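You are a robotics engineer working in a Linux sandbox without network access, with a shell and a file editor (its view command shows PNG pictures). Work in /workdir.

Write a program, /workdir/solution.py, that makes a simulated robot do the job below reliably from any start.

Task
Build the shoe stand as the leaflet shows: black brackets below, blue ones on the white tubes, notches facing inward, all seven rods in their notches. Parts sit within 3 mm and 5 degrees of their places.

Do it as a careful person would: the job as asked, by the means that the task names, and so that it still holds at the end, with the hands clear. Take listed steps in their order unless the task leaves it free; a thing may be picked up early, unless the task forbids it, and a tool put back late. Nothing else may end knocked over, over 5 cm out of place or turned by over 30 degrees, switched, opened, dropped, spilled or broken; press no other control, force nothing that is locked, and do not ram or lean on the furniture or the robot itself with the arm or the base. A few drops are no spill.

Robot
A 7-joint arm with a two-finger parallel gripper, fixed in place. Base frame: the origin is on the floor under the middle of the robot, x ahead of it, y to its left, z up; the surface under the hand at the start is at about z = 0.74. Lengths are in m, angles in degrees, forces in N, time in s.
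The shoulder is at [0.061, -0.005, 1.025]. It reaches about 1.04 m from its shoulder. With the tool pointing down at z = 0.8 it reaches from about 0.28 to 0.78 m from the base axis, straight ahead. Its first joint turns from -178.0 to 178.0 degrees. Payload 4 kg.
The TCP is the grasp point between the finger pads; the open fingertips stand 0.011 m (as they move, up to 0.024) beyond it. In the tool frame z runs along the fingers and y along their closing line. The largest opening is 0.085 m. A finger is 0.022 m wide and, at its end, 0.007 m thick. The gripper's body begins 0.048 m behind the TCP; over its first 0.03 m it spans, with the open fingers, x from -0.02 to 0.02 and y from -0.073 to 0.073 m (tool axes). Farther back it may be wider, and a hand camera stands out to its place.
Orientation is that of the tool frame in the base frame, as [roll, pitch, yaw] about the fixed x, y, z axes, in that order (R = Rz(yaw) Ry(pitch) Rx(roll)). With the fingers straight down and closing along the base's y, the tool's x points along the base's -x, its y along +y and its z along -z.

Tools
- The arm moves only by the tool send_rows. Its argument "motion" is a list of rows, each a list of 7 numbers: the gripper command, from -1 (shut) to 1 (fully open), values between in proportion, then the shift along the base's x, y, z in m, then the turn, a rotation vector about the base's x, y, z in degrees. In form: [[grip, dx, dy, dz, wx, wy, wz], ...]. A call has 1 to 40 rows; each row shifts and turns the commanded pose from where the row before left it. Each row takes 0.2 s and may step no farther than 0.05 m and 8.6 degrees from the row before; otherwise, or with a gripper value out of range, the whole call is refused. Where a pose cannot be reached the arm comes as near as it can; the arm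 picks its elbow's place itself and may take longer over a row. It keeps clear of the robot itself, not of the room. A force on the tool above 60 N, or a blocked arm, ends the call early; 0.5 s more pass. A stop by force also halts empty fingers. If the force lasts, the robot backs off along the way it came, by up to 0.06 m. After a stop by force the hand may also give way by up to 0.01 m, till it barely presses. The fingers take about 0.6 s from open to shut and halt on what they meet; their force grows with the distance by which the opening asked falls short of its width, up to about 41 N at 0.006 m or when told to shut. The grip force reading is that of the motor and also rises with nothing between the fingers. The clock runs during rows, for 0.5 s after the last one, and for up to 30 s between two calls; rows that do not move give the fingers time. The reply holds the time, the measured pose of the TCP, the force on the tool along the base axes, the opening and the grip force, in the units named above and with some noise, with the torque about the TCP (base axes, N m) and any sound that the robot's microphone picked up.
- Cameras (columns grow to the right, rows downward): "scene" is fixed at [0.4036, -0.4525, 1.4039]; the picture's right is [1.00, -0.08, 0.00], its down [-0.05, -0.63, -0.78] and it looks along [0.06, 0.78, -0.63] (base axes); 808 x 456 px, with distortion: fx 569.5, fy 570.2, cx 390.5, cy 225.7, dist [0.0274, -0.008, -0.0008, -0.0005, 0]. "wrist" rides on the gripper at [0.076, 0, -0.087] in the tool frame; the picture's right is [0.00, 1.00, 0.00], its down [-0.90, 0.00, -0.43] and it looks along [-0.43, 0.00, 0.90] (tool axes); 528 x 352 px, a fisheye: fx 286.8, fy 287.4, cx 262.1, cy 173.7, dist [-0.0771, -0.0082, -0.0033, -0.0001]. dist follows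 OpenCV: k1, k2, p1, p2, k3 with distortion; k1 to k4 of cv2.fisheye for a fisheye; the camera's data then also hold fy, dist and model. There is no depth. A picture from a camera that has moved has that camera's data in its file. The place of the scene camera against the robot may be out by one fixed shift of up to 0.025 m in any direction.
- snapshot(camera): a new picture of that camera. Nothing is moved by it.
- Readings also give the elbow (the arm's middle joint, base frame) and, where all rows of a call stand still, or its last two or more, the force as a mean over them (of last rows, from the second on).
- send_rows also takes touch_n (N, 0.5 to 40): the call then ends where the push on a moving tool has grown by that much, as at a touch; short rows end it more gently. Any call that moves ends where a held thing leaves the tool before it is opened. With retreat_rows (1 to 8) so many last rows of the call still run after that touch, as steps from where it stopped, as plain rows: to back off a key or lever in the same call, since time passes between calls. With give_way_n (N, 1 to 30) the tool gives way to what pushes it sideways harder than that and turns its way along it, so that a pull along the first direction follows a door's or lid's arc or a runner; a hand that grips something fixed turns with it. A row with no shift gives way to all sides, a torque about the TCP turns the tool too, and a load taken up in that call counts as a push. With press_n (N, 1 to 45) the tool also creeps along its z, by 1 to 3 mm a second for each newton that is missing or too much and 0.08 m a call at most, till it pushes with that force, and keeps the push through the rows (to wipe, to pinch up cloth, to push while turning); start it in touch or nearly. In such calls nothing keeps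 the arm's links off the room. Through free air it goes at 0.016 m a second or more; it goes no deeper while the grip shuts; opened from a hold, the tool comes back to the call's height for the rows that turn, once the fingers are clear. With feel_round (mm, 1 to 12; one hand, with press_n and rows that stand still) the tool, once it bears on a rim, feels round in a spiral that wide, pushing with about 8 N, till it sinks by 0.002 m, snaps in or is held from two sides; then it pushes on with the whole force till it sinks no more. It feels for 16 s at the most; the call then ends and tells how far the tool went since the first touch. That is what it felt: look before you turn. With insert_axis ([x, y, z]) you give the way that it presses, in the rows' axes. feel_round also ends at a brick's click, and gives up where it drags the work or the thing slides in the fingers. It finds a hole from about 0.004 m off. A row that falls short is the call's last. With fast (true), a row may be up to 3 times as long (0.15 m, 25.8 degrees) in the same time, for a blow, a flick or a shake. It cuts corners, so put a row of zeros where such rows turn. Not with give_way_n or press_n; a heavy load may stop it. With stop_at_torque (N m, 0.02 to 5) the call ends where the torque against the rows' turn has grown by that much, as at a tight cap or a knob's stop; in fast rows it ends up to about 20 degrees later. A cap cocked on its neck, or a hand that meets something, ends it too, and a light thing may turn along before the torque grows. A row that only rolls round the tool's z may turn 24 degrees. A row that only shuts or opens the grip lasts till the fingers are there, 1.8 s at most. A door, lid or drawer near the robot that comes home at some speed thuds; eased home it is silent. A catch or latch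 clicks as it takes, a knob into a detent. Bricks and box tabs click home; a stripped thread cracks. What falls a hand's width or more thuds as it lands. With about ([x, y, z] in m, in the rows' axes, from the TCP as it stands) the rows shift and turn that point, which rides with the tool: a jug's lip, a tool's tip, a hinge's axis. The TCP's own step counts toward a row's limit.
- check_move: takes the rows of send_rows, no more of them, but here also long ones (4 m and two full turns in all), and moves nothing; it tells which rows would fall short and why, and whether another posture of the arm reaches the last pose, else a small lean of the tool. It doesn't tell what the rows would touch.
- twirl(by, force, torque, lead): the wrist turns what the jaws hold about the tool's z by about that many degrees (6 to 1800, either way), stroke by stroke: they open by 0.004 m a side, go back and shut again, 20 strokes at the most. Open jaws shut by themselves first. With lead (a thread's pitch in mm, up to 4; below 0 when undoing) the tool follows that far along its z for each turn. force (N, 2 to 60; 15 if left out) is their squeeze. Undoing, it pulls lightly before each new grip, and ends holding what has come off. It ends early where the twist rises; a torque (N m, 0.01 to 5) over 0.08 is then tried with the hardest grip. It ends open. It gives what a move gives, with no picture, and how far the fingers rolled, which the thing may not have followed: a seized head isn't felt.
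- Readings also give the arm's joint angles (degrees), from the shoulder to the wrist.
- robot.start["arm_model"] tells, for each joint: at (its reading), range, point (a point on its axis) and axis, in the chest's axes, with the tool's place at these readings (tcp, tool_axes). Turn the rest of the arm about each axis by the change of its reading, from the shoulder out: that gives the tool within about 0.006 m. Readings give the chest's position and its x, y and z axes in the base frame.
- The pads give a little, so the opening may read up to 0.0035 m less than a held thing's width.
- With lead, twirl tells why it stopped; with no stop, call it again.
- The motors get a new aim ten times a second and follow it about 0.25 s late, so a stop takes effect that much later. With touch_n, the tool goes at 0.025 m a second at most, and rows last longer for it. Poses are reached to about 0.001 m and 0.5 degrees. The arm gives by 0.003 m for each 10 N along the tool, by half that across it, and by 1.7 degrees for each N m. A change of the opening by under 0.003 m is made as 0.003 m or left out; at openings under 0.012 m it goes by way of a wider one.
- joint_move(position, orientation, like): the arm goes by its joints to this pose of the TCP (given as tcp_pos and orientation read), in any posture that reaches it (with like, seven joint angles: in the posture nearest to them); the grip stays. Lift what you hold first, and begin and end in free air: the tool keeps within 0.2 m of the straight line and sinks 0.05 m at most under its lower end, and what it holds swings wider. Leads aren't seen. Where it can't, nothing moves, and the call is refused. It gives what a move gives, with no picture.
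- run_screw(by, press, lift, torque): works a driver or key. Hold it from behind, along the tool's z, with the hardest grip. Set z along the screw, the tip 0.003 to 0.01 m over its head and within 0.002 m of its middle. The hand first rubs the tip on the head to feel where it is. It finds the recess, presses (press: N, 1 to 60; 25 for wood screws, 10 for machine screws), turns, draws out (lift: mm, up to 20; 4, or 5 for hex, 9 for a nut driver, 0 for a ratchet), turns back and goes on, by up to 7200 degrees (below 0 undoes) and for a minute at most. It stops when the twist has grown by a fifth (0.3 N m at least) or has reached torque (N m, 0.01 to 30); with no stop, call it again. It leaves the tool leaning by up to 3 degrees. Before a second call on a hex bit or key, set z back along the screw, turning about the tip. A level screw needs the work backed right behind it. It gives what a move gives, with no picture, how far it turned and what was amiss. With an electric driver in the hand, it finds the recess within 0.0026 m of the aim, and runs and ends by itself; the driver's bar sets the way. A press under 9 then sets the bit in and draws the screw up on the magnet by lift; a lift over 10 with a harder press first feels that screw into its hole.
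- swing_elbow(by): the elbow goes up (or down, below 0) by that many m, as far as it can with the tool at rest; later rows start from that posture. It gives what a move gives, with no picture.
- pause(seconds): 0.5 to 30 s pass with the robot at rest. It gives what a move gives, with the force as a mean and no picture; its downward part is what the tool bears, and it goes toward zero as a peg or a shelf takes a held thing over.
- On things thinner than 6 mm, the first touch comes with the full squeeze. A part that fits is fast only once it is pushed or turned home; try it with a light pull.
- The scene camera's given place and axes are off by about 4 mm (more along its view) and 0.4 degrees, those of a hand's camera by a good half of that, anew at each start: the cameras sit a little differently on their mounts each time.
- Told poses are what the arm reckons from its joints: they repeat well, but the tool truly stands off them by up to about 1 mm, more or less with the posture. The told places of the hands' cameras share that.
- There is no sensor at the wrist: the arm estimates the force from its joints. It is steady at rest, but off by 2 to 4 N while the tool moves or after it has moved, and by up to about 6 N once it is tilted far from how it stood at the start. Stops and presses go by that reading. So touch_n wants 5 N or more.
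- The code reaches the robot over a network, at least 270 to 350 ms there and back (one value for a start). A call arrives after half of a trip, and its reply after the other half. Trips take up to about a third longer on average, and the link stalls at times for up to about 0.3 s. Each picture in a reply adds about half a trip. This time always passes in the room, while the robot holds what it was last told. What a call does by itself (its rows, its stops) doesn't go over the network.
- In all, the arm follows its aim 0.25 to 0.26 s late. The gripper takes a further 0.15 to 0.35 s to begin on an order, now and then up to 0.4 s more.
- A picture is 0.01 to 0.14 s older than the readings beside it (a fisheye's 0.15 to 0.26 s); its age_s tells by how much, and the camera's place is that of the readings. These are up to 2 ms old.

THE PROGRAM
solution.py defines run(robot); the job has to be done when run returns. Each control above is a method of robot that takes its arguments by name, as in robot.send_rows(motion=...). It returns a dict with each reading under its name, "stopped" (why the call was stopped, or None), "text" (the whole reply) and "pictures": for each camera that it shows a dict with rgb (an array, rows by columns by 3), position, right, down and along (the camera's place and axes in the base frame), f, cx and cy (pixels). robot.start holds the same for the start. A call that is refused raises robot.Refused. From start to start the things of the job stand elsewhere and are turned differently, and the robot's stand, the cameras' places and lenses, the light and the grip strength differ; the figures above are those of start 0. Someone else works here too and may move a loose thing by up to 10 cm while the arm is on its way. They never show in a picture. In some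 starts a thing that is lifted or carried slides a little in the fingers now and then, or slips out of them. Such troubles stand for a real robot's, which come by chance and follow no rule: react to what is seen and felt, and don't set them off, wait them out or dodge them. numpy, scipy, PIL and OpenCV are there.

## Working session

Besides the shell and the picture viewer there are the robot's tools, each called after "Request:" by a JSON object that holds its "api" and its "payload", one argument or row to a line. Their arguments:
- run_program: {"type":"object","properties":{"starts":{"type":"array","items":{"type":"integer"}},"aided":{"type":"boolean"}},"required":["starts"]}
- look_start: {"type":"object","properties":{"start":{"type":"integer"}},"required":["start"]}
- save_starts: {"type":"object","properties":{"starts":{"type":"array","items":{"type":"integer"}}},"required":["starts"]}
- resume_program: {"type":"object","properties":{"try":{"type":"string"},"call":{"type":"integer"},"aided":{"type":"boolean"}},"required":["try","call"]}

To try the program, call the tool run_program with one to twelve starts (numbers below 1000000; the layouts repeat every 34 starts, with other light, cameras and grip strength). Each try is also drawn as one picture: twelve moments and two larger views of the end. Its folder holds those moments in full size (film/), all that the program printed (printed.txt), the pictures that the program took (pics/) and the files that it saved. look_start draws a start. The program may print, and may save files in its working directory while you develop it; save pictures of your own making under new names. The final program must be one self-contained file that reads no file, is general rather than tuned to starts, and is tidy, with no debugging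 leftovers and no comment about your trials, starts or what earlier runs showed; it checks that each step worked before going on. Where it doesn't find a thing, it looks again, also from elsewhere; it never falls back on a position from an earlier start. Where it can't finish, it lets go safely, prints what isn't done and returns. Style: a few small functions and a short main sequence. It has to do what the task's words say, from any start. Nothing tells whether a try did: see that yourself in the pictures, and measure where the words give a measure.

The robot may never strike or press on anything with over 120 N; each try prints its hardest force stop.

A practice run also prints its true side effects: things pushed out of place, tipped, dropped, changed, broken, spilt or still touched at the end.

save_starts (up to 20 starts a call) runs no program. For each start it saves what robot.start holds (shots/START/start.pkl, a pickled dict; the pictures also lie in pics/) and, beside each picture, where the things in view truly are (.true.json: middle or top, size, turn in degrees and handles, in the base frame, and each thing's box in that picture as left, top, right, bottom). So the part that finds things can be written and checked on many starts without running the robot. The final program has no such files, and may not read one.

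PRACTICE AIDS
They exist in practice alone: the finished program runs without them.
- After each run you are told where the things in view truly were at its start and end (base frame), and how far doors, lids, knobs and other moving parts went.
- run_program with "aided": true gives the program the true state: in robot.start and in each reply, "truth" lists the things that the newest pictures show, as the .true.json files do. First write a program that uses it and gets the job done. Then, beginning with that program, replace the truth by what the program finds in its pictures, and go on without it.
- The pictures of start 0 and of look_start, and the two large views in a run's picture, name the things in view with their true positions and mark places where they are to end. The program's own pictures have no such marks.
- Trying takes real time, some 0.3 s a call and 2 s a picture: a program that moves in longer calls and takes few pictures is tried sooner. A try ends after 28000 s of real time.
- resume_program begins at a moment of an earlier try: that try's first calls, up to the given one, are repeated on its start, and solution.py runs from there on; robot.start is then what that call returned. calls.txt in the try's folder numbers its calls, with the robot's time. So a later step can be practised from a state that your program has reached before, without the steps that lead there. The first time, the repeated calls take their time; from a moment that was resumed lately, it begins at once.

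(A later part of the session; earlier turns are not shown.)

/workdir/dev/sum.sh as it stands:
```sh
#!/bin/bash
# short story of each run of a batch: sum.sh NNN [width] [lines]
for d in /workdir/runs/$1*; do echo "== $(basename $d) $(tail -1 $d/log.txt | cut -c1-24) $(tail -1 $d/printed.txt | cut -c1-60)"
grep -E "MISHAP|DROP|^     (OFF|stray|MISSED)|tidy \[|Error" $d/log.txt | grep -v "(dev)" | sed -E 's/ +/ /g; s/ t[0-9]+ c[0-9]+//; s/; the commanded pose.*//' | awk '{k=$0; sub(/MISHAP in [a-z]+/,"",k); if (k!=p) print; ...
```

Request:
{"api": "run_program", "payload": {
  "starts": [100,101,102,103,104,106,107,109,125,127,128,130],
  "aided": false
}}

```text
start 100: the program ran to its end; ended at 603 s after 332 calls; force stops 0; side effects: none; picture: runs/023_start100/film.png
truly, at the start (base frame, m): lower bracket middle [0.458, 0.171, 0.774], turned -45.0 degrees; lower bracket middle [0.498, 0.132, 0.774], turned 135.0 degrees; shelf rod middle [0.173, 0.52, 0.762], turned 45.0 degrees; shelf rod middle [0.151, 0.542, 0.762], turned 45.0 degrees; shelf rod middle [0.128, 0.565, 0.762], turned 45.0 degrees; upright tube middle [0.578, 0.291, 0.821], turned -45.0 degrees; upright tube middle [0.618, 0.252, 0.821], turned -45.0 degrees; upright tube middle [0.658, 0.212, 0.821], turned -45.0 degrees; upright tube middle [0.697, 0.173, 0.821], turned -45.0 degrees; upper bracket middle [0.537, 0.092, 0.774], turned -45.0 degrees; upper bracket middle [0.587, -0.002, 0.771], turned -9.0 degrees; shelf rod middle [0.105, 0.588, 0.762], turned 45.0 degrees; shelf rod middle [0.083, 0.61, 0.762], turned 45.0 degrees; shelf rod middle [0.06, 0.633, 0.762], turned 45.0 degrees; shelf rod middle [0.037, 0.655, 0.762], turned 45.0 degrees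; base pan middle [0.354, 0.389, 0.76], turned -45.0 degrees
truly, at the end (base frame, m): lower bracket middle [0.251, 0.491, 0.778], turned -45.0 degrees; lower bracket middle [0.456, 0.286, 0.778], turned 135.0 degrees; shelf rod middle [0.39, 0.425, 0.786], turned 135.0 degrees; shelf rod middle [0.354, 0.389, 0.786], turned 135.0 degrees; shelf rod middle [0.317, 0.352, 0.786], turned 135.0 degrees; upright tube middle [0.315, 0.554, 0.855], turned -15.0 degrees; upright tube middle [0.188, 0.427, 0.855], turned -16.0 degrees; upright tube middle [0.392, 0.222, 0.855], turned -45.0 degrees; upright tube middle [0.52, 0.35, 0.855], turned -45.0 degrees; upper bracket middle [0.251, 0.491, 0.932], turned -45.0 degrees; upper bracket middle [0.456, 0.286, 0.932], turned 135.0 degrees; shelf rod middle [0.396, 0.432, 0.94], turned 135.0 degrees; shelf rod middle [0.368, 0.403, 0.94], turned 135.0 degrees; shelf rod middle [0.34, 0.375, 0.94], turned 135.0 degrees; shelf rod middle [0.312, 0.346, 0.94], turned 135.0 degrees
The shoe stand is built.

start 101: the program ran to its end; ended at 602 s after 331 calls; force stops 0; side effects: none; picture: runs/023_start101/film.png
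truly, at the start (base frame, m): lower bracket middle [0.494, 0.277, 0.774], turned -45.0 degrees; lower bracket middle [0.533, 0.238, 0.774], turned 135.0 degrees; shelf rod middle [0.209, 0.626, 0.762], turned 45.0 degrees; shelf rod middle [0.186, 0.648, 0.762], turned 45.0 degrees; shelf rod middle [0.163, 0.671, 0.762], turned 45.0 degrees; upright tube middle [0.614, 0.397, 0.821], turned -45.0 degrees; upright tube middle [0.653, 0.358, 0.821], turned -45.0 degrees; upright tube middle [0.693, 0.318, 0.821], turned -45.0 degrees; upright tube middle [0.733, 0.279, 0.821], turned -45.0 degrees; upper bracket middle [0.573, 0.198, 0.774], turned -45.0 degrees; upper bracket middle [0.683, 0.152, 0.771], turned -59.0 degrees; shelf rod middle [0.141, 0.694, 0.762], turned 45.0 degrees; shelf rod middle [0.118, 0.716, 0.762], turned 45.0 degrees; shelf rod middle [0.095, 0.739, 0.762], turned 45.0 degrees; shelf rod middle [0.073, 0.762, 0.762], turned 45.0 degrees; shoe stand kit board middle [0.364, 0.47, 0.755], turned -45.0 degrees
truly, at the end (base frame, m): lower bracket middle [0.286, 0.597, 0.778], turned -45.0 degrees; lower bracket middle [0.491, 0.392, 0.778], turned 135.0 degrees; shelf rod middle [0.425, 0.532, 0.786], turned 135.0 degrees; shelf rod middle [0.388, 0.496, 0.786], turned 135.0 degrees; shelf rod middle [0.352, 0.458, 0.786], turned 135.0 degrees; upright tube middle [0.349, 0.661, 0.855], turned -15.0 degrees; upright tube middle [0.222, 0.534, 0.855], turned -15.0 degrees; upright tube middle [0.427, 0.329, 0.855], turned -46.0 degrees; upright tube middle [0.555, 0.455, 0.855], turned -45.0 degrees; upper bracket middle [0.286, 0.598, 0.932], turned -45.0 degrees; upper bracket middle [0.491, 0.392, 0.932], turned 135.0 degrees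; shelf rod middle [0.431, 0.538, 0.94], turned 135.0 degrees; shelf rod middle [0.402, 0.509, 0.94], turned 135.0 degrees; shelf rod middle [0.374, 0.481, 0.94], turned 135.0 degrees; shelf rod middle [0.345, 0.453, 0.94], turned 135.0 degrees
The shoe stand is built.

start 102: the program ran to its end; ended at 587 s after 333 calls; force stops 0; side effects: none; picture: runs/023_start102/film.png
truly, at the start (base frame, m): lower bracket middle [0.564, 0.136, 0.774], turned -45.0 degrees; lower bracket middle [0.604, 0.096, 0.774], turned 135.0 degrees; shelf rod middle [0.279, 0.484, 0.762], turned 45.0 degrees; shelf rod middle [0.257, 0.507, 0.762], turned 45.0 degrees; shelf rod middle [0.234, 0.53, 0.762], turned 45.0 degrees; upright tube middle [0.684, 0.256, 0.821], turned -45.0 degrees; upright tube middle [0.724, 0.216, 0.821], turned -45.0 degrees; upright tube middle [0.764, 0.177, 0.821], turned -45.0 degrees; upright tube middle [0.803, 0.137, 0.821], turned -45.0 degrees; upper bracket middle [0.643, 0.057, 0.774], turned -45.0 degrees; upper bracket middle [0.683, 0.017, 0.774], turned 135.0 degrees; shelf rod middle [0.211, 0.552, 0.762], turned 45.0 degrees; shelf rod middle [0.189, 0.575, 0.762], turned 45.0 degrees; shelf rod middle [0.166, 0.598, 0.762], turned 45.0 degrees; shelf rod middle [0.144, 0.62, 0.762], turned 45.0 degrees; shoe stand kit board middle [0.435, 0.329, 0.755], turned -45.0 degrees
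truly, at the end (base frame, m): lower bracket middle [0.357, 0.456, 0.778], turned -45.0 degrees; lower bracket middle [0.563, 0.251, 0.778], turned 135.0 degrees; shelf rod middle [0.496, 0.39, 0.786], turned -45.0 degrees; shelf rod middle [0.46, 0.353, 0.786], turned -45.0 degrees; shelf rod middle [0.424, 0.317, 0.786], turned -45.0 degrees; upright tube middle [0.421, 0.519, 0.855], turned -15.0 degrees; upright tube middle [0.293, 0.392, 0.855], turned -15.0 degrees; upright tube middle [0.499, 0.188, 0.855], turned -15.0 degrees; upright tube middle [0.627, 0.315, 0.855], turned -15.0 degrees; upper bracket middle [0.357, 0.456, 0.932], turned -45.0 degrees; upper bracket middle [0.563, 0.251, 0.932], turned 135.0 degrees; shelf rod middle [0.503, 0.396, 0.94], turned -45.0 degrees; shelf rod middle [0.474, 0.368, 0.94], turned -45.0 degrees; shelf rod middle [0.446, 0.34, 0.94], turned -45.0 degrees; shelf rod middle [0.417, 0.311, 0.94], turned -45.0 degrees
The shoe stand is built.

start 103: the program ran to its end; ended at 609 s after 341 calls; force stops 0; side effects: none; picture: runs/023_start103/film.png
truly, at the start (base frame, m): lower bracket middle [0.395, -0.203, 0.774], turned -90.0 degrees; lower bracket middle [0.395, -0.259, 0.774], turned 90.0 degrees; shelf rod middle [0.44, 0.245, 0.762], turned 0.0 degrees; shelf rod middle [0.44, 0.277, 0.762], turned 0.0 degrees; shelf rod middle [0.44, 0.309, 0.762], turned 0.0 degrees; upright tube middle [0.565, -0.203, 0.821], turned -90.0 degrees; upright tube middle [0.565, -0.259, 0.821], turned -90.0 degrees; upright tube middle [0.565, -0.315, 0.821], turned -90.0 degrees; upright tube middle [0.565, -0.371, 0.821], turned -90.0 degrees; upper bracket middle [0.395, -0.315,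 0.774], turned -90.0 degrees; upper bracket middle [0.376, -0.418, 0.774], turned 82.0 degrees; shelf rod middle [0.44, 0.341, 0.762], turned 0.0 degrees; shelf rod middle [0.44, 0.373, 0.762], turned 0.0 degrees; shelf rod middle [0.44, 0.405, 0.762], turned 0.0 degrees; shelf rod middle [0.44, 0.437, 0.762], turned 0.0 degrees; base pan middle [0.475, 0.025, 0.76], turned -90.0 degrees
truly, at the end (base frame, m): lower bracket middle [0.475, 0.17, 0.778], turned -90.0 degrees; lower bracket middle [0.475, -0.12, 0.778], turned 90.0 degrees; shelf rod middle [0.527, 0.025, 0.786], turned 90.0 degrees; shelf rod middle [0.475, 0.025, 0.786], turned 90.0 degrees; shelf rod middle [0.423, 0.025, 0.786], turned 90.0 degrees; upright tube middle [0.565, 0.17, 0.855], turned -30.0 degrees; upright tube middle [0.385, 0.17, 0.855], turned -27.0 degrees; upright tube middle [0.385, -0.12, 0.855], turned -88.0 degrees; upright tube middle [0.565, -0.12, 0.855], turned -60.0 degrees; upper bracket middle [0.475, 0.17, 0.932], turned -90.0 degrees; upper bracket middle [0.475, -0.12, 0.932], turned 90.0 degrees; shelf rod middle [0.535, 0.025, 0.94], turned 90.0 degrees; shelf rod middle [0.495, 0.025, 0.94], turned 90.0 degrees; shelf rod middle [0.456, 0.025, 0.94], turned 90.0 degrees; shelf rod middle [0.415, 0.025, 0.94], turned 90.0 degrees
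The shoe stand is built.

start 104: the program ran to its end; ended at 702 s after 383 calls; force stops 0; side effects: none; picture: runs/023_start104/film.png
truly, at the start (base frame, m): lower bracket middle [0.494, 0.206, 0.774], turned -45.0 degrees; lower bracket middle [0.533, 0.167, 0.774], turned 135.0 degrees; shelf rod middle [0.209, 0.555, 0.762], turned 45.0 degrees; shelf rod middle [0.186, 0.578, 0.762], turned 45.0 degrees; shelf rod middle [0.163, 0.6, 0.762], turned 45.0 degrees; upright tube middle [0.614, 0.327, 0.821], turned -45.0 degrees; upright tube middle [0.653, 0.287, 0.821], turned -45.0 degrees; upright tube middle [0.693, 0.247, 0.821], turned -45.0 degrees; upright tube middle [0.733, 0.208, 0.821], turned -45.0 degrees; upper bracket middle [0.573, 0.127, 0.774], turned -45.0 degrees; upper bracket middle [0.637, 0.09, 0.774], turned -55.0 degrees; shelf rod middle [0.141, 0.623, 0.762], turned 45.0 degrees; shelf rod middle [0.118, 0.646, 0.762], turned 45.0 degrees; shelf rod middle [0.095, 0.668, 0.762], turned 45.0 degrees; shelf rod middle [0.073, 0.691, 0.762], turned 45.0 degrees; shoe stand kit board middle [0.364, 0.4, 0.755], turned -45.0 degrees
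truly, at the end (base frame, m): lower bracket middle [0.286, 0.527, 0.778], turned -45.0 degrees; lower bracket middle [0.492, 0.322, 0.778], turned 135.0 degrees; shelf rod middle [0.389, 0.424, 0.786], turned 135.0 degrees; shelf rod middle [0.426, 0.462, 0.786], turned 135.0 degrees; shelf rod middle [0.353, 0.388, 0.786], turned 135.0 degrees; upright tube middle [0.35, 0.59, 0.855], turned -17.0 degrees; upright tube middle [0.222, 0.464, 0.855], turned -15.0 degrees; upright tube middle [0.428, 0.259, 0.855], turned -45.0 degrees; upright tube middle [0.556, 0.386, 0.855], turned -45.0 degrees; upper bracket middle [0.286, 0.527, 0.932], turned -45.0 degrees; upper bracket middle [0.492, 0.322, 0.932], turned 135.0 degrees; shelf rod middle [0.432, 0.467, 0.94], turned 135.0 degrees; shelf rod middle [0.403, 0.439, 0.94], turned 135.0 degrees; shelf rod middle [0.375, 0.411, 0.94], turned 135.0 degrees; shelf rod middle [0.347, 0.382, 0.94], turned 135.0 degrees
The shoe stand is built.

start 106: the program ran to its end; ended at 639 s after 378 calls; force stops 0; side effects: none; picture: runs/023_start106/film.png
truly, at the start (base frame, m): lower bracket middle [0.387, 0.242, 0.774], turned -45.0 degrees; lower bracket middle [0.427, 0.202, 0.774], turned 135.0 degrees; shelf rod middle [0.103, 0.59, 0.762], turned 45.0 degrees; shelf rod middle [0.08, 0.613, 0.762], turned 45.0 degrees; shelf rod middle [0.057, 0.636, 0.762], turned 45.0 degrees; upright tube middle [0.508, 0.362, 0.821], turned -45.0 degrees; upright tube middle [0.547, 0.322, 0.821], turned -45.0 degrees; upright tube middle [0.587, 0.283, 0.821], turned -45.0 degrees; upright tube middle [0.626, 0.243, 0.821], turned -45.0 degrees; upper bracket middle [0.467, 0.163, 0.774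], turned -45.0 degrees; upper bracket middle [0.521, 0.103, 0.774], turned -31.0 degrees; shelf rod middle [0.035, 0.658, 0.762], turned 45.0 degrees; shelf rod middle [0.012, 0.681, 0.762], turned 45.0 degrees; shelf rod middle [-0.011, 0.704, 0.762], turned 45.0 degrees; shelf rod middle [-0.033, 0.726, 0.762], turned 45.0 degrees; shoe stand kit board middle [0.258, 0.435, 0.755], turned -45.0 degrees
truly, at the end (base frame, m): lower bracket middle [0.18, 0.563, 0.778], turned -45.0 degrees; lower bracket middle [0.386, 0.357, 0.778], turned 135.0 degrees; shelf rod middle [0.321, 0.495, 0.786], turned 135.0 degrees; shelf rod middle [0.283, 0.459, 0.786], turned 135.0 degrees; shelf rod middle [0.248, 0.422, 0.786], turned 135.0 degrees; upright tube middle [0.244, 0.627, 0.855], turned -14.0 degrees; upright tube middle [0.117, 0.499, 0.855], turned 15.0 degrees; upright tube middle [0.323, 0.293, 0.855], turned -18.0 degrees; upright tube middle [0.45, 0.421, 0.855], turned -17.0 degrees; upper bracket middle [0.18, 0.563, 0.932], turned -45.0 degrees; upper bracket middle [0.387, 0.357, 0.932], turned 135.0 degrees; shelf rod middle [0.327, 0.502, 0.94], turned 135.0 degrees; shelf rod middle [0.297, 0.474, 0.94], turned 135.0 degrees; shelf rod middle [0.27, 0.446, 0.94], turned 135.0 degrees; shelf rod middle [0.24, 0.418, 0.94], turned 135.0 degrees
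The shoe stand is built.

start 107: the program ran to its end; ended at 674 s after 371 calls; force stops 0; side effects: none; picture: runs/023_start107/film.png
truly, at the start (base frame, m): lower bracket middle [0.423, 0.277, 0.774], turned -45.0 degrees; lower bracket middle [0.462, 0.238, 0.774], turned 135.0 degrees; shelf rod middle [0.138, 0.626, 0.762], turned 45.0 degrees; shelf rod middle [0.115, 0.648, 0.762], turned 45.0 degrees; shelf rod middle [0.093, 0.671, 0.762], turned 45.0 degrees; upright tube middle [0.543, 0.397, 0.821], turned -45.0 degrees; upright tube middle [0.583, 0.358, 0.821], turned -45.0 degrees; upright tube middle [0.622, 0.318, 0.821], turned -45.0 degrees; upright tube middle [0.662, 0.279, 0.821], turned -45.0 degrees; upper bracket middle [0.502, 0.198, 0.774], turned -45.0 degrees; upper bracket middle [0.549, 0.124, 0.774], turned 120.0 degrees; shelf rod middle [0.07, 0.694, 0.762], turned 45.0 degrees; shelf rod middle [0.047, 0.716, 0.762], turned 45.0 degrees; shelf rod middle [0.025, 0.739, 0.762], turned 45.0 degrees; shelf rod middle [0.002, 0.762, 0.762], turned 45.0 degrees; shoe stand kit board middle [0.293, 0.47, 0.755], turned -45.0 degrees
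truly, at the end (base frame, m): lower bracket middle [0.216, 0.598, 0.778], turned -45.0 degrees; lower bracket middle [0.421, 0.393, 0.778], turned 135.0 degrees; shelf rod middle [0.355, 0.532, 0.786], turned 135.0 degrees; shelf rod middle [0.318, 0.495, 0.786], turned 135.0 degrees; shelf rod middle [0.282, 0.459, 0.786], turned 135.0 degrees; upright tube middle [0.28, 0.662, 0.855], turned -15.0 degrees; upright tube middle [0.152, 0.535, 0.855], turned 15.0 degrees; upright tube middle [0.357, 0.329, 0.855], turned -19.0 degrees; upright tube middle [0.484, 0.457, 0.855], turned -15.0 degrees; upper bracket middle [0.216, 0.598, 0.932], turned -45.0 degrees; upper bracket middle [0.421, 0.393, 0.932], turned 135.0 degrees; shelf rod middle [0.361, 0.539, 0.94], turned 135.0 degrees; shelf rod middle [0.333, 0.51, 0.94], turned 135.0 degrees; shelf rod middle [0.305, 0.482, 0.94], turned 135.0 degrees; shelf rod middle [0.277, 0.453, 0.94], turned 135.0 degrees
The shoe stand is built.

start 109: the program ran to its end; ended at 754 s after 388 calls; force stops 0; side effects: none; picture: runs/023_start109/film.png
truly, at the start (base frame, m): lower bracket middle [0.529, 0.1, 0.774], turned -45.0 degrees; lower bracket middle [0.569, 0.061, 0.774], turned 135.0 degrees; shelf rod middle [0.244, 0.449, 0.762], turned 45.0 degrees; shelf rod middle [0.221, 0.472, 0.762], turned 45.0 degrees; shelf rod middle [0.199, 0.494, 0.762], turned 45.0 degrees; upright tube middle [0.649, 0.221, 0.821], turned -45.0 degrees; upright tube middle [0.689, 0.181, 0.821], turned -45.0 degrees; upright tube middle [0.728, 0.141, 0.821], turned -45.0 degrees; upright tube middle [0.768, 0.102, 0.821], turned -45.0 degrees; upper bracket middle [0.608, 0.021, 0.774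], turned -45.0 degrees; upper bracket middle [0.673, -0.025, 0.774], turned -42.0 degrees; shelf rod middle [0.176, 0.517, 0.762], turned 45.0 degrees; shelf rod middle [0.153, 0.54, 0.762], turned 45.0 degrees; shelf rod middle [0.131, 0.562, 0.762], turned 45.0 degrees; shelf rod middle [0.108, 0.585, 0.762], turned 45.0 degrees; shoe stand kit board middle [0.4, 0.293, 0.755], turned -45.0 degrees
truly, at the end (base frame, m): lower bracket middle [0.321, 0.421, 0.778], turned -45.0 degrees; lower bracket middle [0.527, 0.216, 0.778], turned 135.0 degrees; shelf rod middle [0.461, 0.355, 0.786], turned -45.0 degrees; shelf rod middle [0.425, 0.318, 0.786], turned -45.0 degrees; shelf rod middle [0.388, 0.281, 0.786], turned -45.0 degrees; upright tube middle [0.385, 0.484, 0.855], turned -15.0 degrees; upright tube middle [0.258, 0.357, 0.855], turned -18.0 degrees; upright tube middle [0.463, 0.152, 0.855], turned -15.0 degrees; upright tube middle [0.59, 0.279, 0.855], turned -15.0 degrees; upper bracket middle [0.321, 0.421, 0.932], turned -45.0 degrees; upper bracket middle [0.527, 0.215, 0.932], turned 135.0 degrees; shelf rod middle [0.466, 0.361, 0.94], turned -45.0 degrees; shelf rod middle [0.438, 0.333, 0.94], turned -45.0 degrees; shelf rod middle [0.41, 0.305, 0.94], turned -45.0 degrees; shelf rod middle [0.381, 0.277, 0.94], turned -45.0 degrees
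The shoe stand is built.

start 125: the program ran to its end; ended at 584 s after 333 calls; force stops 0; side effects: none; picture: runs/023_start125/film.png
truly, at the start (base frame, m): lower bracket middle [0.387, 0.242, 0.774], turned -45.0 degrees; lower bracket middle [0.427, 0.202, 0.774], turned 135.0 degrees; shelf rod middle [0.103, 0.59, 0.762], turned 45.0 degrees; shelf rod middle [0.08, 0.613, 0.762], turned 45.0 degrees; shelf rod middle [0.057, 0.636, 0.762], turned 45.0 degrees; upright tube middle [0.508, 0.362, 0.821], turned -45.0 degrees; upright tube middle [0.547, 0.322, 0.821], turned -45.0 degrees; upright tube middle [0.587, 0.283, 0.821], turned -45.0 degrees; upright tube middle [0.626, 0.243, 0.821], turned -45.0 degrees; upper bracket middle [0.489, 0.166, 0.774], turned 133.0 degrees; upper bracket middle [0.506, 0.123, 0.774], turned 135.0 degrees; shelf rod middle [0.035, 0.658, 0.762], turned 45.0 degrees; shelf rod middle [0.012, 0.681, 0.762], turned 45.0 degrees; shelf rod middle [-0.011, 0.704, 0.762], turned 45.0 degrees; shelf rod middle [-0.033, 0.726, 0.762], turned 45.0 degrees
truly, at the end (base frame, m): lower bracket middle [0.181, 0.564, 0.778], turned -45.0 degrees; lower bracket middle [0.385, 0.357, 0.778], turned 135.0 degrees; shelf rod middle [0.32, 0.496, 0.786], turned 135.0 degrees; shelf rod middle [0.284, 0.46, 0.786], turned 135.0 degrees; shelf rod middle [0.247, 0.423, 0.786], turned 135.0 degrees; upright tube middle [0.245, 0.627, 0.855], turned -15.0 degrees; upright tube middle [0.117, 0.5, 0.855], turned 15.0 degrees; upright tube middle [0.321, 0.294, 0.855], turned -15.0 degrees; upright tube middle [0.449, 0.421, 0.855], turned -16.0 degrees; upper bracket middle [0.181, 0.564, 0.932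], turned -45.0 degrees; upper bracket middle [0.386, 0.357, 0.932], turned 135.0 degrees; shelf rod middle [0.326, 0.503, 0.94], turned 135.0 degrees; shelf rod middle [0.298, 0.474, 0.94], turned 135.0 degrees; shelf rod middle [0.27, 0.446, 0.94], turned 134.0 degrees; shelf rod middle [0.242, 0.417, 0.94], turned 135.0 degrees
The shoe stand is built.

start 127: the program ran to its end; ended at 687 s after 383 calls; force stops 0; side effects: none; picture: runs/023_start127/film.png
truly, at the start (base frame, m): lower bracket middle [0.395, -0.153, 0.774], turned -90.0 degrees; lower bracket middle [0.395, -0.209, 0.774], turned 90.0 degrees; shelf rod middle [0.44, 0.295, 0.762], turned 0.0 degrees; shelf rod middle [0.44, 0.327, 0.762], turned 0.0 degrees; shelf rod middle [0.44, 0.359, 0.762], turned 0.0 degrees; upright tube middle [0.565, -0.153, 0.821], turned -90.0 degrees; upright tube middle [0.565, -0.209, 0.821], turned -90.0 degrees; upright tube middle [0.565, -0.265, 0.821], turned -90.0 degrees; upright tube middle [0.565, -0.321, 0.821], turned -90.0 degrees; upper bracket middle [0.395, -0.265, 0.774], turned -90.0 degrees; upper bracket middle [0.415, -0.364, 0.771], turned -61.0 degrees; shelf rod middle [0.44, 0.391, 0.762], turned 0.0 degrees; shelf rod middle [0.44, 0.423, 0.762], turned 0.0 degrees; shelf rod middle [0.44, 0.455, 0.762], turned 0.0 degrees; shelf rod middle [0.44, 0.487, 0.762], turned 0.0 degrees; base pan middle [0.475, 0.075, 0.76], turned -90.0 degrees
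truly, at the end (base frame, m): lower bracket middle [0.476, 0.219, 0.778], turned -90.0 degrees; lower bracket middle [0.475, -0.07, 0.778], turned 90.0 degrees; shelf rod middle [0.527, 0.075, 0.786], turned 90.0 degrees; shelf rod middle [0.475, 0.075, 0.786], turned 90.0 degrees; shelf rod middle [0.423, 0.074, 0.786], turned 90.0 degrees; upright tube middle [0.566, 0.221, 0.855], turned -30.0 degrees; upright tube middle [0.386, 0.22, 0.855], turned -30.0 degrees; upright tube middle [0.385, -0.07, 0.855], turned -61.0 degrees; upright tube middle [0.565, -0.071, 0.855], turned -60.0 degrees; upper bracket middle [0.476, 0.221, 0.932], turned -90.0 degrees; upper bracket middle [0.475, -0.071, 0.932], turned 90.0 degrees; shelf rod middle [0.536, 0.073, 0.94], turned 90.0 degrees; shelf rod middle [0.496, 0.075, 0.94], turned -90.0 degrees; shelf rod middle [0.455, 0.075, 0.94], turned 90.0 degrees; shelf rod middle [0.416, 0.074, 0.94], turned 90.0 degrees
The shoe stand is built.

start 128: the program ran to its end; ended at 616 s after 335 calls; force stops 0; side effects: none; picture: runs/023_start128/film.png
truly, at the start (base frame, m): lower bracket middle [0.395, -0.153, 0.774], turned -90.0 degrees; lower bracket middle [0.367, -0.223, 0.774], turned 91.0 degrees; shelf rod middle [0.44, 0.295, 0.762], turned 0.0 degrees; shelf rod middle [0.44, 0.327, 0.762], turned 0.0 degrees; shelf rod middle [0.44, 0.359, 0.762], turned 0.0 degrees; upright tube middle [0.565, -0.153, 0.821], turned -90.0 degrees; upright tube middle [0.565, -0.209, 0.821], turned -90.0 degrees; upright tube middle [0.565, -0.265, 0.821], turned -90.0 degrees; upright tube middle [0.565, -0.321, 0.821], turned -90.0 degrees; upper bracket middle [0.395, -0.265, 0.774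], turned -90.0 degrees; upper bracket middle [0.35, -0.347, 0.771], turned 84.0 degrees; shelf rod middle [0.44, 0.391, 0.762], turned 0.0 degrees; shelf rod middle [0.44, 0.423, 0.762], turned 0.0 degrees; shelf rod middle [0.44, 0.455, 0.762], turned 0.0 degrees; shelf rod middle [0.44, 0.487, 0.762], turned 0.0 degrees; base pan middle [0.475, 0.075, 0.76], turned -90.0 degrees
truly, at the end (base frame, m): lower bracket middle [0.476, 0.219, 0.778], turned -90.0 degrees; lower bracket middle [0.475, -0.07, 0.778], turned 90.0 degrees; shelf rod middle [0.527, 0.075, 0.786], turned 90.0 degrees; shelf rod middle [0.475, 0.074, 0.786], turned 90.0 degrees; shelf rod middle [0.423, 0.074, 0.786], turned 90.0 degrees; upright tube middle [0.566, 0.219, 0.855], turned -29.0 degrees; upright tube middle [0.386, 0.219, 0.855], turned -30.0 degrees; upright tube middle [0.385, -0.07, 0.855], turned -57.0 degrees; upright tube middle [0.565, -0.071, 0.855], turned -61.0 degrees; upper bracket middle [0.476, 0.219, 0.932], turned -90.0 degrees; upper bracket middle [0.475, -0.071, 0.932], turned 90.0 degrees; shelf rod middle [0.536, 0.075, 0.94], turned 90.0 degrees; shelf rod middle [0.495, 0.074, 0.94], turned 90.0 degrees; shelf rod middle [0.455, 0.074, 0.94], turned 90.0 degrees; shelf rod middle [0.416, 0.073, 0.94], turned 90.0 degrees
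The shoe stand is built.

start 130: the program ran to its end; ended at 584 s after 330 calls; force stops 0; side effects: none; picture: runs/023_start130/film.png
truly, at the start (base frame, m): lower bracket middle [0.564, 0.206, 0.774], turned -45.0 degrees; lower bracket middle [0.322, 0.319, 0.774], turned -141.0 degrees; shelf rod middle [0.279, 0.555, 0.762], turned 45.0 degrees; shelf rod middle [0.257, 0.578, 0.762], turned 45.0 degrees; shelf rod middle [0.234, 0.6, 0.762], turned 45.0 degrees; upright tube middle [0.684, 0.327, 0.821], turned -45.0 degrees; upright tube middle [0.724, 0.287, 0.821], turned -45.0 degrees; upright tube middle [0.764, 0.247, 0.821], turned -45.0 degrees; upright tube middle [0.803, 0.208, 0.821], turned -45.0 degrees; upper bracket middle [0.643, 0.127, 0.774], turned -45.0 degrees; upper bracket middle [0.683, 0.088, 0.774], turned 135.0 degrees; shelf rod middle [0.211, 0.623, 0.762], turned 45.0 degrees; shelf rod middle [0.189, 0.646, 0.762], turned 45.0 degrees; shelf rod middle [0.166, 0.668, 0.762], turned 45.0 degrees; shelf rod middle [0.144, 0.691, 0.762], turned 45.0 degrees; shoe stand kit board middle [0.435, 0.4, 0.755], turned -45.0 degrees
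truly, at the end (base frame, m): lower bracket middle [0.562, 0.322, 0.778], turned 135.0 degrees; lower bracket middle [0.357, 0.527, 0.778], turned -45.0 degrees; shelf rod middle [0.495, 0.461, 0.786], turned 135.0 degrees; shelf rod middle [0.46, 0.424, 0.786], turned 135.0 degrees; shelf rod middle [0.422, 0.388, 0.786], turned 135.0 degrees; upright tube middle [0.42, 0.59, 0.855], turned -15.0 degrees; upright tube middle [0.293, 0.463, 0.855], turned -19.0 degrees; upright tube middle [0.498, 0.259, 0.855], turned -45.0 degrees; upright tube middle [0.626, 0.385, 0.855], turned -45.0 degrees; upper bracket middle [0.357, 0.527, 0.932], turned -45.0 degrees; upper bracket middle [0.563, 0.322, 0.932], turned 135.0 degrees; shelf rod middle [0.502, 0.467, 0.94], turned 135.0 degrees; shelf rod middle [0.473, 0.439, 0.94], turned 135.0 degrees; shelf rod middle [0.446, 0.41, 0.94], turned 135.0 degrees; shelf rod middle [0.418, 0.382, 0.94], turned 135.0 degrees
The shoe stand is built.
```

```bash
cd /workdir; dev/sum.sh 023 150 8; ls runs/023_start127; cat dev/t32.py
```

```text
== 023_start100 [332 t602 c48] END The shoe stand is built.
== 023_start101 [331 t601 c50] END The shoe stand is built.
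== 023_start102 [333 t586 c48] END The shoe stand is built.
== 023_start103 [341 t608 c50] END The shoe stand is built.
== 023_start104 [383 t701 c74] END The shoe stand is built.
== 023_start106 [378 t638 c58] END The shoe stand is built.
[253] MISHAP in place stopped in row 10: the held thing left the tool
 stray rod [-248.4 84.1 24.9] ax[101.3 86. ] 
[268] tidy ['rod']
== 023_start107 [371 t674 c51] END The shoe stand is built.
[68] tidy ['black']
== 023_start109 [388 t753 c76] END The shoe stand is built.
[37] MISHAP in pick stopped in row 4: the held thing left the tool
== 023_start125 [333 t583 c47] END The shoe stand is built.
== 023_start127 [383 t686 c56] END The shoe stand is built.
[291] MISHAP in place the rod would not go in
[295] MISHAP in place the rod slipped out
== 023_start128 [335 t615 c47] END The shoe stand is built.
== 023_start130 [330 t584 c47] END The shoe stand is built.
calls.pkl
calls.txt
film
film.png
log.txt
pics
printed.txt
solution.py
# end errors (pan frame) from the last truths of aided runs
from t import *
import os
def last_truth(run):
    start,cs=calls(run); seen={}
    snaps=[r for n,k,r in cs if n=='snapshot' and r.get('truth')]
    for r in snaps[-6:]:
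        for x in r['truth']: seen[(x['name'],*np.round(x['centre'],2))]=x
    return list(seen.values())
for pat in sys.argv[1:]:
  for run in sorted(glob.glob(f'/workdir/runs/{pat}*')):
    run=os.path.basename(run); tr=last_truth(run)
    blk=[x for x in tr if x['name']=='lower bracket']
    if len(blk)!=2: print(run,'?'); continue
    B=setup(run)[0]; c=[apply(inv(B),np.multiply(x['centre'],1000))[0] for x in blk]; c.sort(key=lambda p:p[0])
    P=B@pose(*((c[0]+c[1])/2-(0,35,38)),bearing(c[1]-c[0]))@pose()
    out=[]
    for k,T in STEPS:
        cand=[apply(inv(P),np.multiply(x['centre'],1000))[0]-T[:3,3] for x in tr if KIND.get(x['name'])==k]
        d=min(cand,key=norm) if cand else np.full(3,np.nan); out.append((k,d))
    print(run,'pan',(inv(B)@P)[:2,3],'blue',*[d[:2] for k,d in out if k=='blue'],'rod x',np.array([d[0] for k,d in out if k=='rod']),'max',round(max(norm(d) for k,d in out),1))
```

View /workdir/runs/023_start109/film.png

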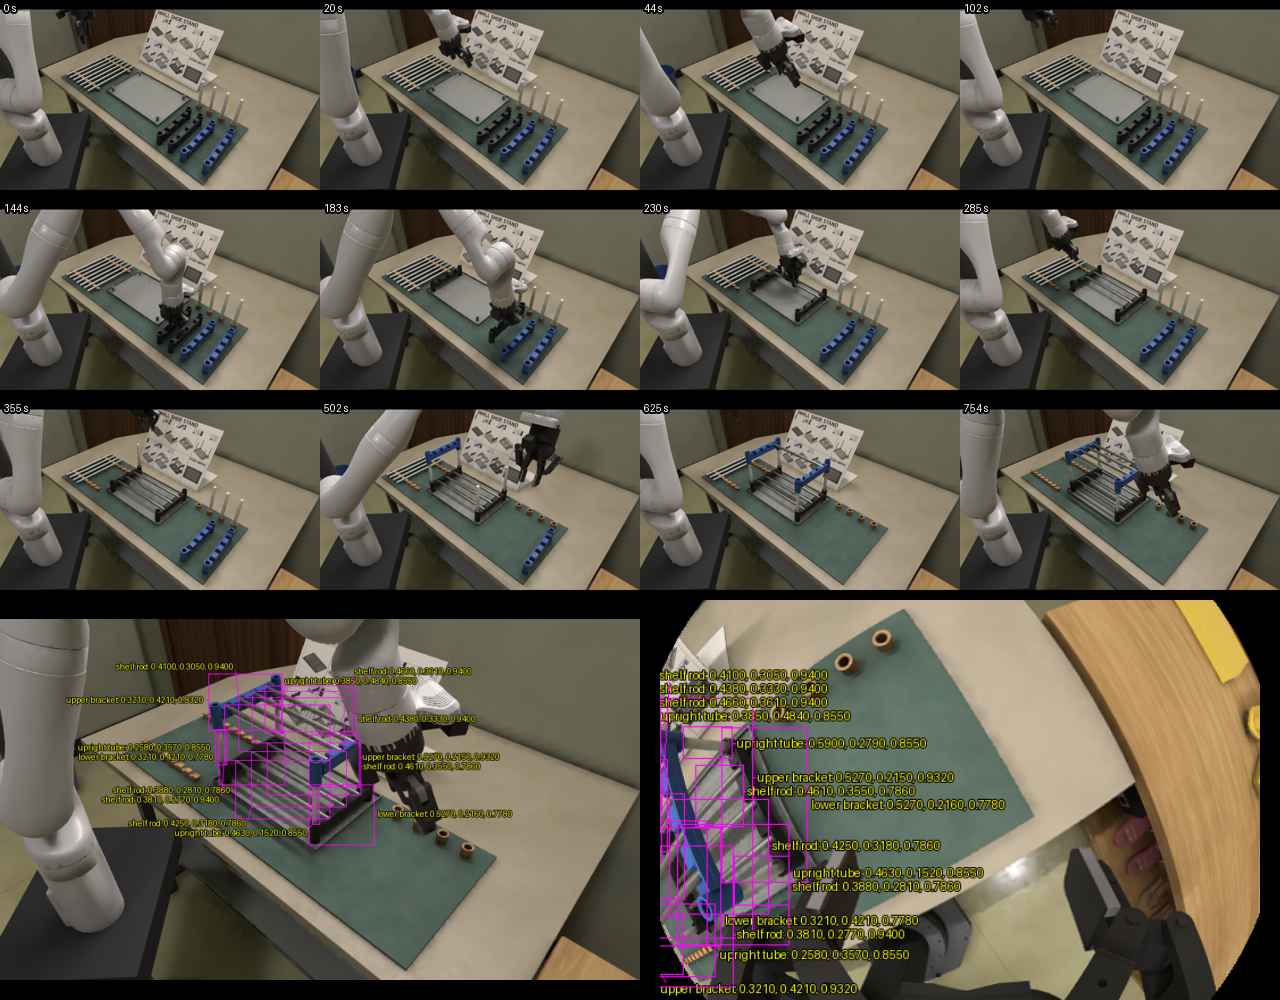

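```bash
cd /workdir; for r in 127 128; do echo == $r; grep -E "find_board ->|\] pick rod|release -> rod" runs/023_start$r/log.txt | sed -E 's/ +/ /g; s/ t[0-9]+ c[0-9]+//; s/ cost.*//' | cut -c1-150; done; echo; sed -n '/\[28[0-9] /,/\[315 /p' runs/023_start127/log.txt | grep -v "  fit" | sed -E 's/ +/ /g; s/ t[0-9]+ c[0-9]+//' | cut -c1-220 | head -30
```

```text
== 127
[14] find_board -> [440.2 74.4 740. -0. 0. -90.1] mount [1.5, 1.89, 0.01, -0.17, 0.26, 0.15]
[73] pick rod [-220. 0. 22.] ax[-90. 90.]
[87] release -> rod [ 0.4 87. 46. ] ax[-0. 90.] pan [0. 0. 0.] rpy[-0. 0. -0.] undone 12
[92] pick rod [-252. -0.1 22. ] ax[-90. 90.]
[106] release -> rod [ 0.4 35. 46. ] ax[-0. 90.] pan [0. 0. 0.] rpy[-0. 0. -0.] undone 11
[111] pick rod [-284. 0.4 22. ] ax[-90. 90.]
[125] release -> rod [ 0.8 -16.3 46. ] ax[-0.2 90. ] pan [0.4 0.7 0. ] rpy[-0. -0. -0.2] undone 10
[247] pick rod [-316. 0.3 22. ] ax[-90. 90.]
[261] release -> rod [ 1.4 95.7 200. ] ax[-0.2 90. ] pan [0.4 0.7 0. ] rpy[-0. -0. -0.2] undone 3
[266] pick rod [-348. -0.1 22. ] ax[-90. 90.]
[316] pick rod [-348. -0.6 22. ] ax[-90. 90.]
[330] release -> rod [ 0.7 55.7 200. ] ax[179.8 90. ] pan [0.4 0.7 0. ] rpy[-0. -0. -0.2] undone 2
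[335] pick rod [-380. 0.2 22. ] ax[-90. 90.]
[349] release -> rod [ 0.7 15.7 200. ] ax[-0.2 90. ] pan [0.4 0.7 0. ] rpy[-0. -0. -0.2] undone 1
[356] pick rod [-412. 0.6 22. ] ax[-90. 90.]
[370] release -> rod [ 1. -24.3 200. ] ax[-0.2 90. ] pan [0.4 0.7 0. ] rpy[-0. -0. -0.2] undone 0
== 128
[13] find_board -> [440.8 75.3 740.1 -0. -0. -89.9] mount [-1.51, -0.27, 6.71, 0.07, 0.07, -0.13]
[75] pick rod [-220. -0.2 22. ] ax[-90. 90.]
[89] release -> rod [-0. 87. 46.] ax[-0. 90.] pan [-0. 0. 0.] rpy[ 0. 0. -0.] undone 12
[94] pick rod [-252. -0.3 22. ] ax[-90. 90.]
[108] release -> rod [ 0.4 35. 46. ] ax[-0. 90.] pan [-0. 0. 0.] rpy[ 0. 0. -0.] undone 11
[113] pick rod [-284. -0.1 22. ] ax[-90. 90.]
[127] release -> rod [ 0.4 -17. 46. ] ax[-0. 90.] pan [-0. 0. 0.] rpy[ 0. 0. -0.] undone 10
[249] pick rod [-316. -0.5 22. ] ax[-90. 90.]
[263] release -> rod [ 0.9 95.3 200. ] ax[-0.1 90. ] pan [ 0.9 0.3 -0. ] rpy[ 0. 0. -0.1] undone 3
[268] pick rod [-348. -0.4 22. ] ax[-90. 90.]
[282] release -> rod [ 1.1 55.3 200. ] ax[-0.1 90. ] pan [ 0.9 0.3 -0. ] rpy[ 0. 0. -0.1] undone 2
[287] pick rod [-380. -0.6 22. ] ax[-90. 90.]
[301] release -> rod [ 1.1 15.3 200. ] ax[-0.1 90. ] pan [ 0.9 0.3 -0. ] rpy[ 0. 0. -0.1] undone 1
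[308] pick rod [-412. -0.2 22. ] ax[-90. 90.]
[322] release -> rod [ 1.3 -24.7 200. ] ax[-0.1 90. ] pan [ 0.9 0.3 -0. ] rpy[ 0. 0. -0.1] undone 0

[281] rows 18 ['touch_n'] [ 2.4 55.1 225.2] F [-0.7, 0.8, 2.0] w 0.0119 stopped in row 13: touch; the commanded pose now lies on the row's line, as far along as the tool got
[284] rows 18 ['touch_n'] [ -1.9 55.8 225.2] F [-0.4, -1.0, -0.1] w 0.0119 stopped in row 13: touch; the commanded pose now lies on the row's line, as far along as the tool got
[287] rows 18 ['touch_n'] [-10.2 55.9 232.5] F [0.8, 0.0, 0.0] w 0.0119 stopped in row 11: touch; the commanded pose now lies on the row's line, as far along as the tool got
[290] rows 18 ['touch_n'] [ 5.6 56.3 232.9] F [-0.5, -0.2, 0.2] w 0.0119 stopped in row 11: touch; the commanded pose now lies on the row's line, as far along as the tool got
[291] MISHAP in place the rod would not go in
[291] place rod [-348. -0.1 22. ] ax[-90. 90.] w 11.9 tool [-348. 2. 34.2] rpy[-180. -20.2 90. ]
[295] rows 18 ['touch_n'] [-348.7 1.9 62.5] F [0.9, -0.5, 1.3] w 0.0 stopped in row 8: the held thing left the tool; the commanded pose is now the measured one
[295] MISHAP in place the rod slipped out
[297] survey 
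[311] survey -> 15 parts, undone 3 pan [0.4 0.7 0. ] rpy[-0. -0. -0.2]
[316] pick rod [-348. -0.6 22. ] ax[-90. 90.] cost 0.0 tool [-348. 1.5 34.3] rpy[-180. -20. 90.]
[318] rows 12 ['touch_n'] [-347. 1.3 33.7] F [-0.6, -0.5, 0.4] w 0.0244 
[320] place rod [ 0.5 55.7 200. ] ax[179.8 90. ] w 11.6 tool [ 2.3 55.7 212.2] rpy[-180. -20.2 -0.2]
[325] rows 18 ['touch_n'] [ 2.9 57.1 212.1] F [0.4, -0.4, -2.0] w 0.0116 stopped in row 17: touch; the commanded pose now lies on the row's line, as far along as the tool got
[325] release 
[330] release -> rod [ 0.7 55.7 200. ] ax[179.8 90. ] pan [0.4 0.7 0. ] rpy[-0. -0. -0.2] undone 2
[335] pick rod [-380. 0.2 22. ] ax[-90. 90.] cost 0.0 tool [-380. 2.4 34.3] rpy[-180. -20. 90.]
[337] rows 12 ['touch_n'] [-380.3 2.3 34. ] F [1.4, -0.1, 1.6] w 0.0244 
[339] place rod [ 0.4 15.7 200. ] ax[-0.2 90. ] w 11.6 tool [ -2.2 15.7 212.2] rpy[180. -19.8 179.8]
[344] rows 18 ['touch_n'] [ -3. 15.9 211.6] F [-0.2, -0.4, 0.0] w 0.0116 stopped in row 17: touch; the commanded pose now lies on the row's line, as far along as the tool got
[344] release 
[349] release -> rod [ 0.7 15.7 200. ] ax[-0.2 90. ] pan [0.4 0.7 0. ] rpy[-0. -0. -0.2] undone 1
[351] joint_move [6.5, 4.9, -3.5, 101.1, 0.9, 52.4, -1.8]
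[356] pick rod [-412. 0.6 22. ] ax[-90. 90.] cost 0.0 tool [-412. 2.7 34.3] rpy[-180. -20. 90.]
[358] rows 12 ['touch_n'] [-411.4 2.4 33.9] F [0.8, 0.3, 0.0] w 0.0244 
[360] place rod [ 0.3 -24.3 200. ] ax[-0.2 90. ] w 11.6 tool [ -1.4 -24.3 212.1] rpy[180. -19.8 179.8]
[365] rows 18 ['touch_n'] [ -1.5 -23.8 211.6] F [0.8, -1.9, 0.0] w 0.0116 stopped in row 17: touch; the commanded pose now lies on the row's line, as far along as the tool got
[365] release 
[370] release -> rod [ 1. -24.3 200. ] ax[-0.2 90. ] pan [0.4 0.7 0. ] rpy[-0. -0. -0.2] undone 0
[370] survey 
```

```bash
cd /workdir; sed -n '/\[266 /,/\[281 /p' runs/023_start127/log.txt | grep -v "  fit" | sed -E 's/ +/ /g; s/ t[0-9]+ c[0-9]+//; s/; the commanded.*//' | cut -c1-220 | head -30; for r in 127 128; do echo == $r;  sed -n '/\[255 /,/\[264 /p' runs/023_start$r/log.txt | sed -E 's/ +/ /g; s/ t[0-9]+ c[0-9]+//; s/; the commanded.*//' | cut -c1-170 | head -12; done;  sed -n '/\[370 /,$p' runs/023_start127/log.txt | grep "fit rod" | sed -E 's/ +/ /g; s/ t[0-9]+ c[0-9]+//' | cut -c1-130 | head -12; ls runs/023_start127/pics | sed -n '60,90p' | tr '\n' ' '
```

```text
[266] pick rod [-348. -0.1 22. ] ax[-90. 90.] cost 0.0 tool [-348. 2. 34.3] rpy[-180. -20. 90.]
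[268] rows 12 ['touch_n'] [-348.4 1.7 33.8] F [-0.4, -1.6, 0.4] w 0.0244 
[270] place rod [ 0.5 55.7 200. ] ax[-0.2 90. ] w 11.6 tool [ -1.5 55.7 212.2] rpy[180. -20.2 179.8]
[275] rows 18 ['touch_n'] [ -1.3 56.1 225.3] F [0.5, 0.8, -0.1] w 0.0119 stopped in row 13: touch
[278] rows 18 ['touch_n'] [ -6.2 56.9 225.1] F [-0.7, -0.9, 0.1] w 0.0119 stopped in row 14: touch
[281] rows 18 ['touch_n'] [ 2.4 55.1 225.2] F [-0.7, 0.8, 2.0] w 0.0119 stopped in row 13: touch
== 127
== 128
[370] fit rod 2 v [ 1. -24.1 199.8] ax[-0.3 89.8] moved [-0.2 -0.3 0.7 -0.1 0.2 0. ] q 0.56 s 126 
[370] fit rod 2 v [ -2.2 -24. 199.9] ax[-0.3 90.5] moved [-0.1 -0.3 -2.5 -0.1 -0.5 0. ] q 0.55 s 126 
[370] fit rod 2 v [ -2. -24.1 199.9] ax[-0.3 90.7] moved [-0.1 -0.3 -2.3 -0.2 -0.7 0. ] q 0.55 s 127 
[383] fit rod 6 v [ 1.2 -24.3 200.5] ax[-0.3 90. ] moved [ 0.5 -0.1 0.1 -0.1 0. 0. ] q 0.47 s 262 
[383] fit rod 6 v [ 1.3 -24.3 200.6] ax[-0.3 90. ] moved [ 0.6 -0.1 0.2 -0.1 0. 0. ] q 0.47 s 258 
[383] fit rod 6 v [ 1.3 -24.3 200.5] ax[-0.3 90. ] moved [ 0.5 -0.1 0.2 -0.1 0. -0. ] q 0.47 s 258 
[383] fit rod 6 v [ 0.8 15.4 200.6] ax[-0.5 90.2] moved [ 0.6 0.2 0.2 -0.3 -0.2 -0. ] q 0.46 s 279 
[383] fit rod 6 v [ 0.9 15.4 200.7] ax[-0.5 90.2] moved [ 0.7 0.2 0.2 -0.3 -0.2 -0. ] q 0.45 s 278 
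[383] fit rod 6 v [ 0.9 15.4 200.7] ax[-0.5 90.2] moved [ 0.7 0.2 0.2 -0.3 -0.2 0. ] q 0.45 s 277 
[383] fit rod 6 v [ 0.7 56.2 200.5] ax[179.8 89.9] moved [ 0.5 0.5 0. -0. 0.1 0. ] q 0.48 s 262 
[383] fit rod 6 v [ 3.6 55.7 202. ] ax[-180. 89.3] moved [ 2. 0. -2.9 0.2 0.7 0. ] q 0.48 s 253 
[383] fit rod 6 v [ 3.6 55.6 202.1] ax[-180. 89.3] moved [ 2.1 -0. -2.9 0.2 0.7 -0. ] q 0.48 s 253 
111_wrist.png 113_wrist.json 113_wrist.png 127_wrist.json 127_wrist.png 129_wrist.json 129_wrist.png 133_wrist.json 133_wrist.png 135_wrist.json 135_wrist.png 149_wrist.json 149_wrist.png 151_wrist.json 151_wrist.png 156_wrist.json 156_wrist.png 158_wrist.json 158_wrist.png 171_wrist.json 171_wrist.png 173_wrist.json 173_wrist.png 177_wrist.json 177_wrist.png 179_wrist.json 179_wrist.png 192_wrist.json 192_wrist.png 194_wrist.json 194_wrist.png 
```

```bash
cd /workdir; f(){ grep -v "  fit .*HANDX" | sed -E 's/ +/ /g; s/ t[0-9]+ c[0-9]+//; s/; the commanded.*//; s/ cost.*//' | cut -c1-170; }; echo == 107; awk -F'[[ ]' '$2>=52 && $2<=70' runs/023_start107/log.txt | grep -vE "fit (pan|black 2)" | f | head -24; awk -F'[[ ]' '$2==68' runs/023_start107/log.txt | grep "fit black" | f | head -6; echo == 104; grep -E "\] (pick|survey|release ->|tidy|MISHAP)" runs/023_start104/log.txt | f | cut -c1-90 | head -22
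```

```text
== 107
[53] pick black [283.7 -45. 33.8] rpy[ -0.3 0.1 180. ]
[55] rows 12 ['touch_n'] [282.8 -44.8 46. ] F [-0.2, 1.3, -0.2] w 0.0332 
[57] place black [145. 35. 38.] rpy[ 0. 0. 180.] w 20.8 tool [145. 35.4 50.5] rpy[180. -9.9 90. ]
[61] fit black 1 v [144.9 34.6 92.4] rpy[ -0.2 0. 179.9] moved [-0.5 0.1 -0.3 -0. -0. -0.1] q 0.52 s 80 HAND
[61] fit black 1 v [144.9 35. 91. ] rpy[ -1.5 0. 179.9] moved [-0.4 0.1 -1.7 -0. -1.4 -0. ] q 0.53 s 83 HAND
[61] fit black 1 v [145. 35.2 90.9] rpy[ -2. 0. 179.9] moved [-0.3 0.1 -1.9 -0. -1.9 -0. ] q 0.51 s 86 HAND
[63] rows 18 ['touch_n'] [145.2 35.8 50. ] F [-1.9, 0.2, 1.9] w 0.0208 stopped in row 17: touch
[63] release 
[68] release -> black [145.2 35.6 39.9] rpy[ -0.3 -0.4 -179.8] pan [-1.9 0.8 0. ] rpy[ 0. -0. -0.] undone 14
[68] tidy ['black']
[68] fit black 2 v [145.2 35.6 39.9] rpy[ -0.3 -0.4 -179.8] moved [-0.2 -0.6 1.9 -0.3 -0.4 0.2] q 0.47 s 195 
[68] fit black 2 v [145.2 35.7 40.3] rpy[ -0.4 -0.6 -179.8] moved [-0.2 -0.7 2.3 -0.4 -0.6 0.2] q 0.47 s 197 
[68] fit black 2 v [142.8 35.5 39.3] rpy[-0. -1.3 0. ] moved [-2.2 0.5 1.3 -0. -1.3 0. ] q 0.30 s 103 
[68] fit black 2 v [143. 36. 32.3] rpy[-0.2 -0.4 0. ] moved [-2. 1. -5.7 -0.2 -0.4 0. ] q 0.33 s 122 
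== 104
[14] survey 
[28] survey -> 15 parts, undone 15 pan [-0. 0. 0.] rpy[ 0. 0. -0.]
[33] pick black [228.1 -45. 34.4] rpy[ 0.6 0.4 -0. ]
[48] release -> black [-145. 35. 38.] rpy[ 0. 0. -0.] pan [-0. 0. 0.] rpy[ 0. 0. -0.] undo
[53] pick black [283.9 -44.8 34.8] rpy[ -0.5 -0.5 -180. ]
[68] release -> black [145. 35. 38.] rpy[ 0. 0. 180.] pan [-0. 0. 0.] rpy[ 0. 0. -0.] undo
[73] pick rod [-252. 0.1 22. ] ax[-90. 90.]
[87] release -> rod [-0.2 87. 46. ] ax[-0. 90.] pan [-0. 0. 0.] rpy[ 0. 0. -0.] undone 12
[98] pick rod [-220. -0.1 22. ] ax[-90. 90.]
[112] release -> rod [ 0.4 35.8 46. ] ax[ 0. 90.] pan [0.4 0.8 0. ] rpy[0. 0. 0.] undone 1
[123] pick rod [-284. 0.3 22. ] ax[-90. 90.]
[137] release -> rod [ 0.6 -16.2 46. ] ax[ 0. 90.] pan [0.4 0.8 0. ] rpy[0. 0. 0.] undone 
[143] pick tube [228. 125. 81.] ax[20.2 0. ]
[157] release -> tube [-144.6 125.8 115. ] ax[-17.4 0. ] pan [0.4 0.8 0. ] rpy[0. 0. 0.] u
[162] pick tube [284. 125. 81.] ax[20.2 0. ]
[176] release -> tube [-144.6 -54.2 115. ] ax[-17.4 0. ] pan [0.4 0.8 0. ] rpy[0. 0. 0.] u
[181] pick tube [340. 125. 81.] ax[1.1 0. ]
[195] release -> tube [145.4 -54.2 115. ] ax[-17.4 0. ] pan [0.4 0.8 0. ] rpy[0. 0. 0.] un
[200] pick tube [396. 125. 81.] ax[20.2 0. ]
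[214] release -> tube [145.4 125.8 115. ] ax[-17.4 0. ] pan [0.4 0.8 0. ] rpy[0. 0. 0.] un
[219] pick blue [340.2 -44.9 35. ] rpy[ 0.1 -1.1 0.1]
[234] release -> blue [-144.6 35.8 192. ] rpy[0. 0. 0.] pan [0.4 0.8 0. ] rpy[0. 0. 0.] un
```

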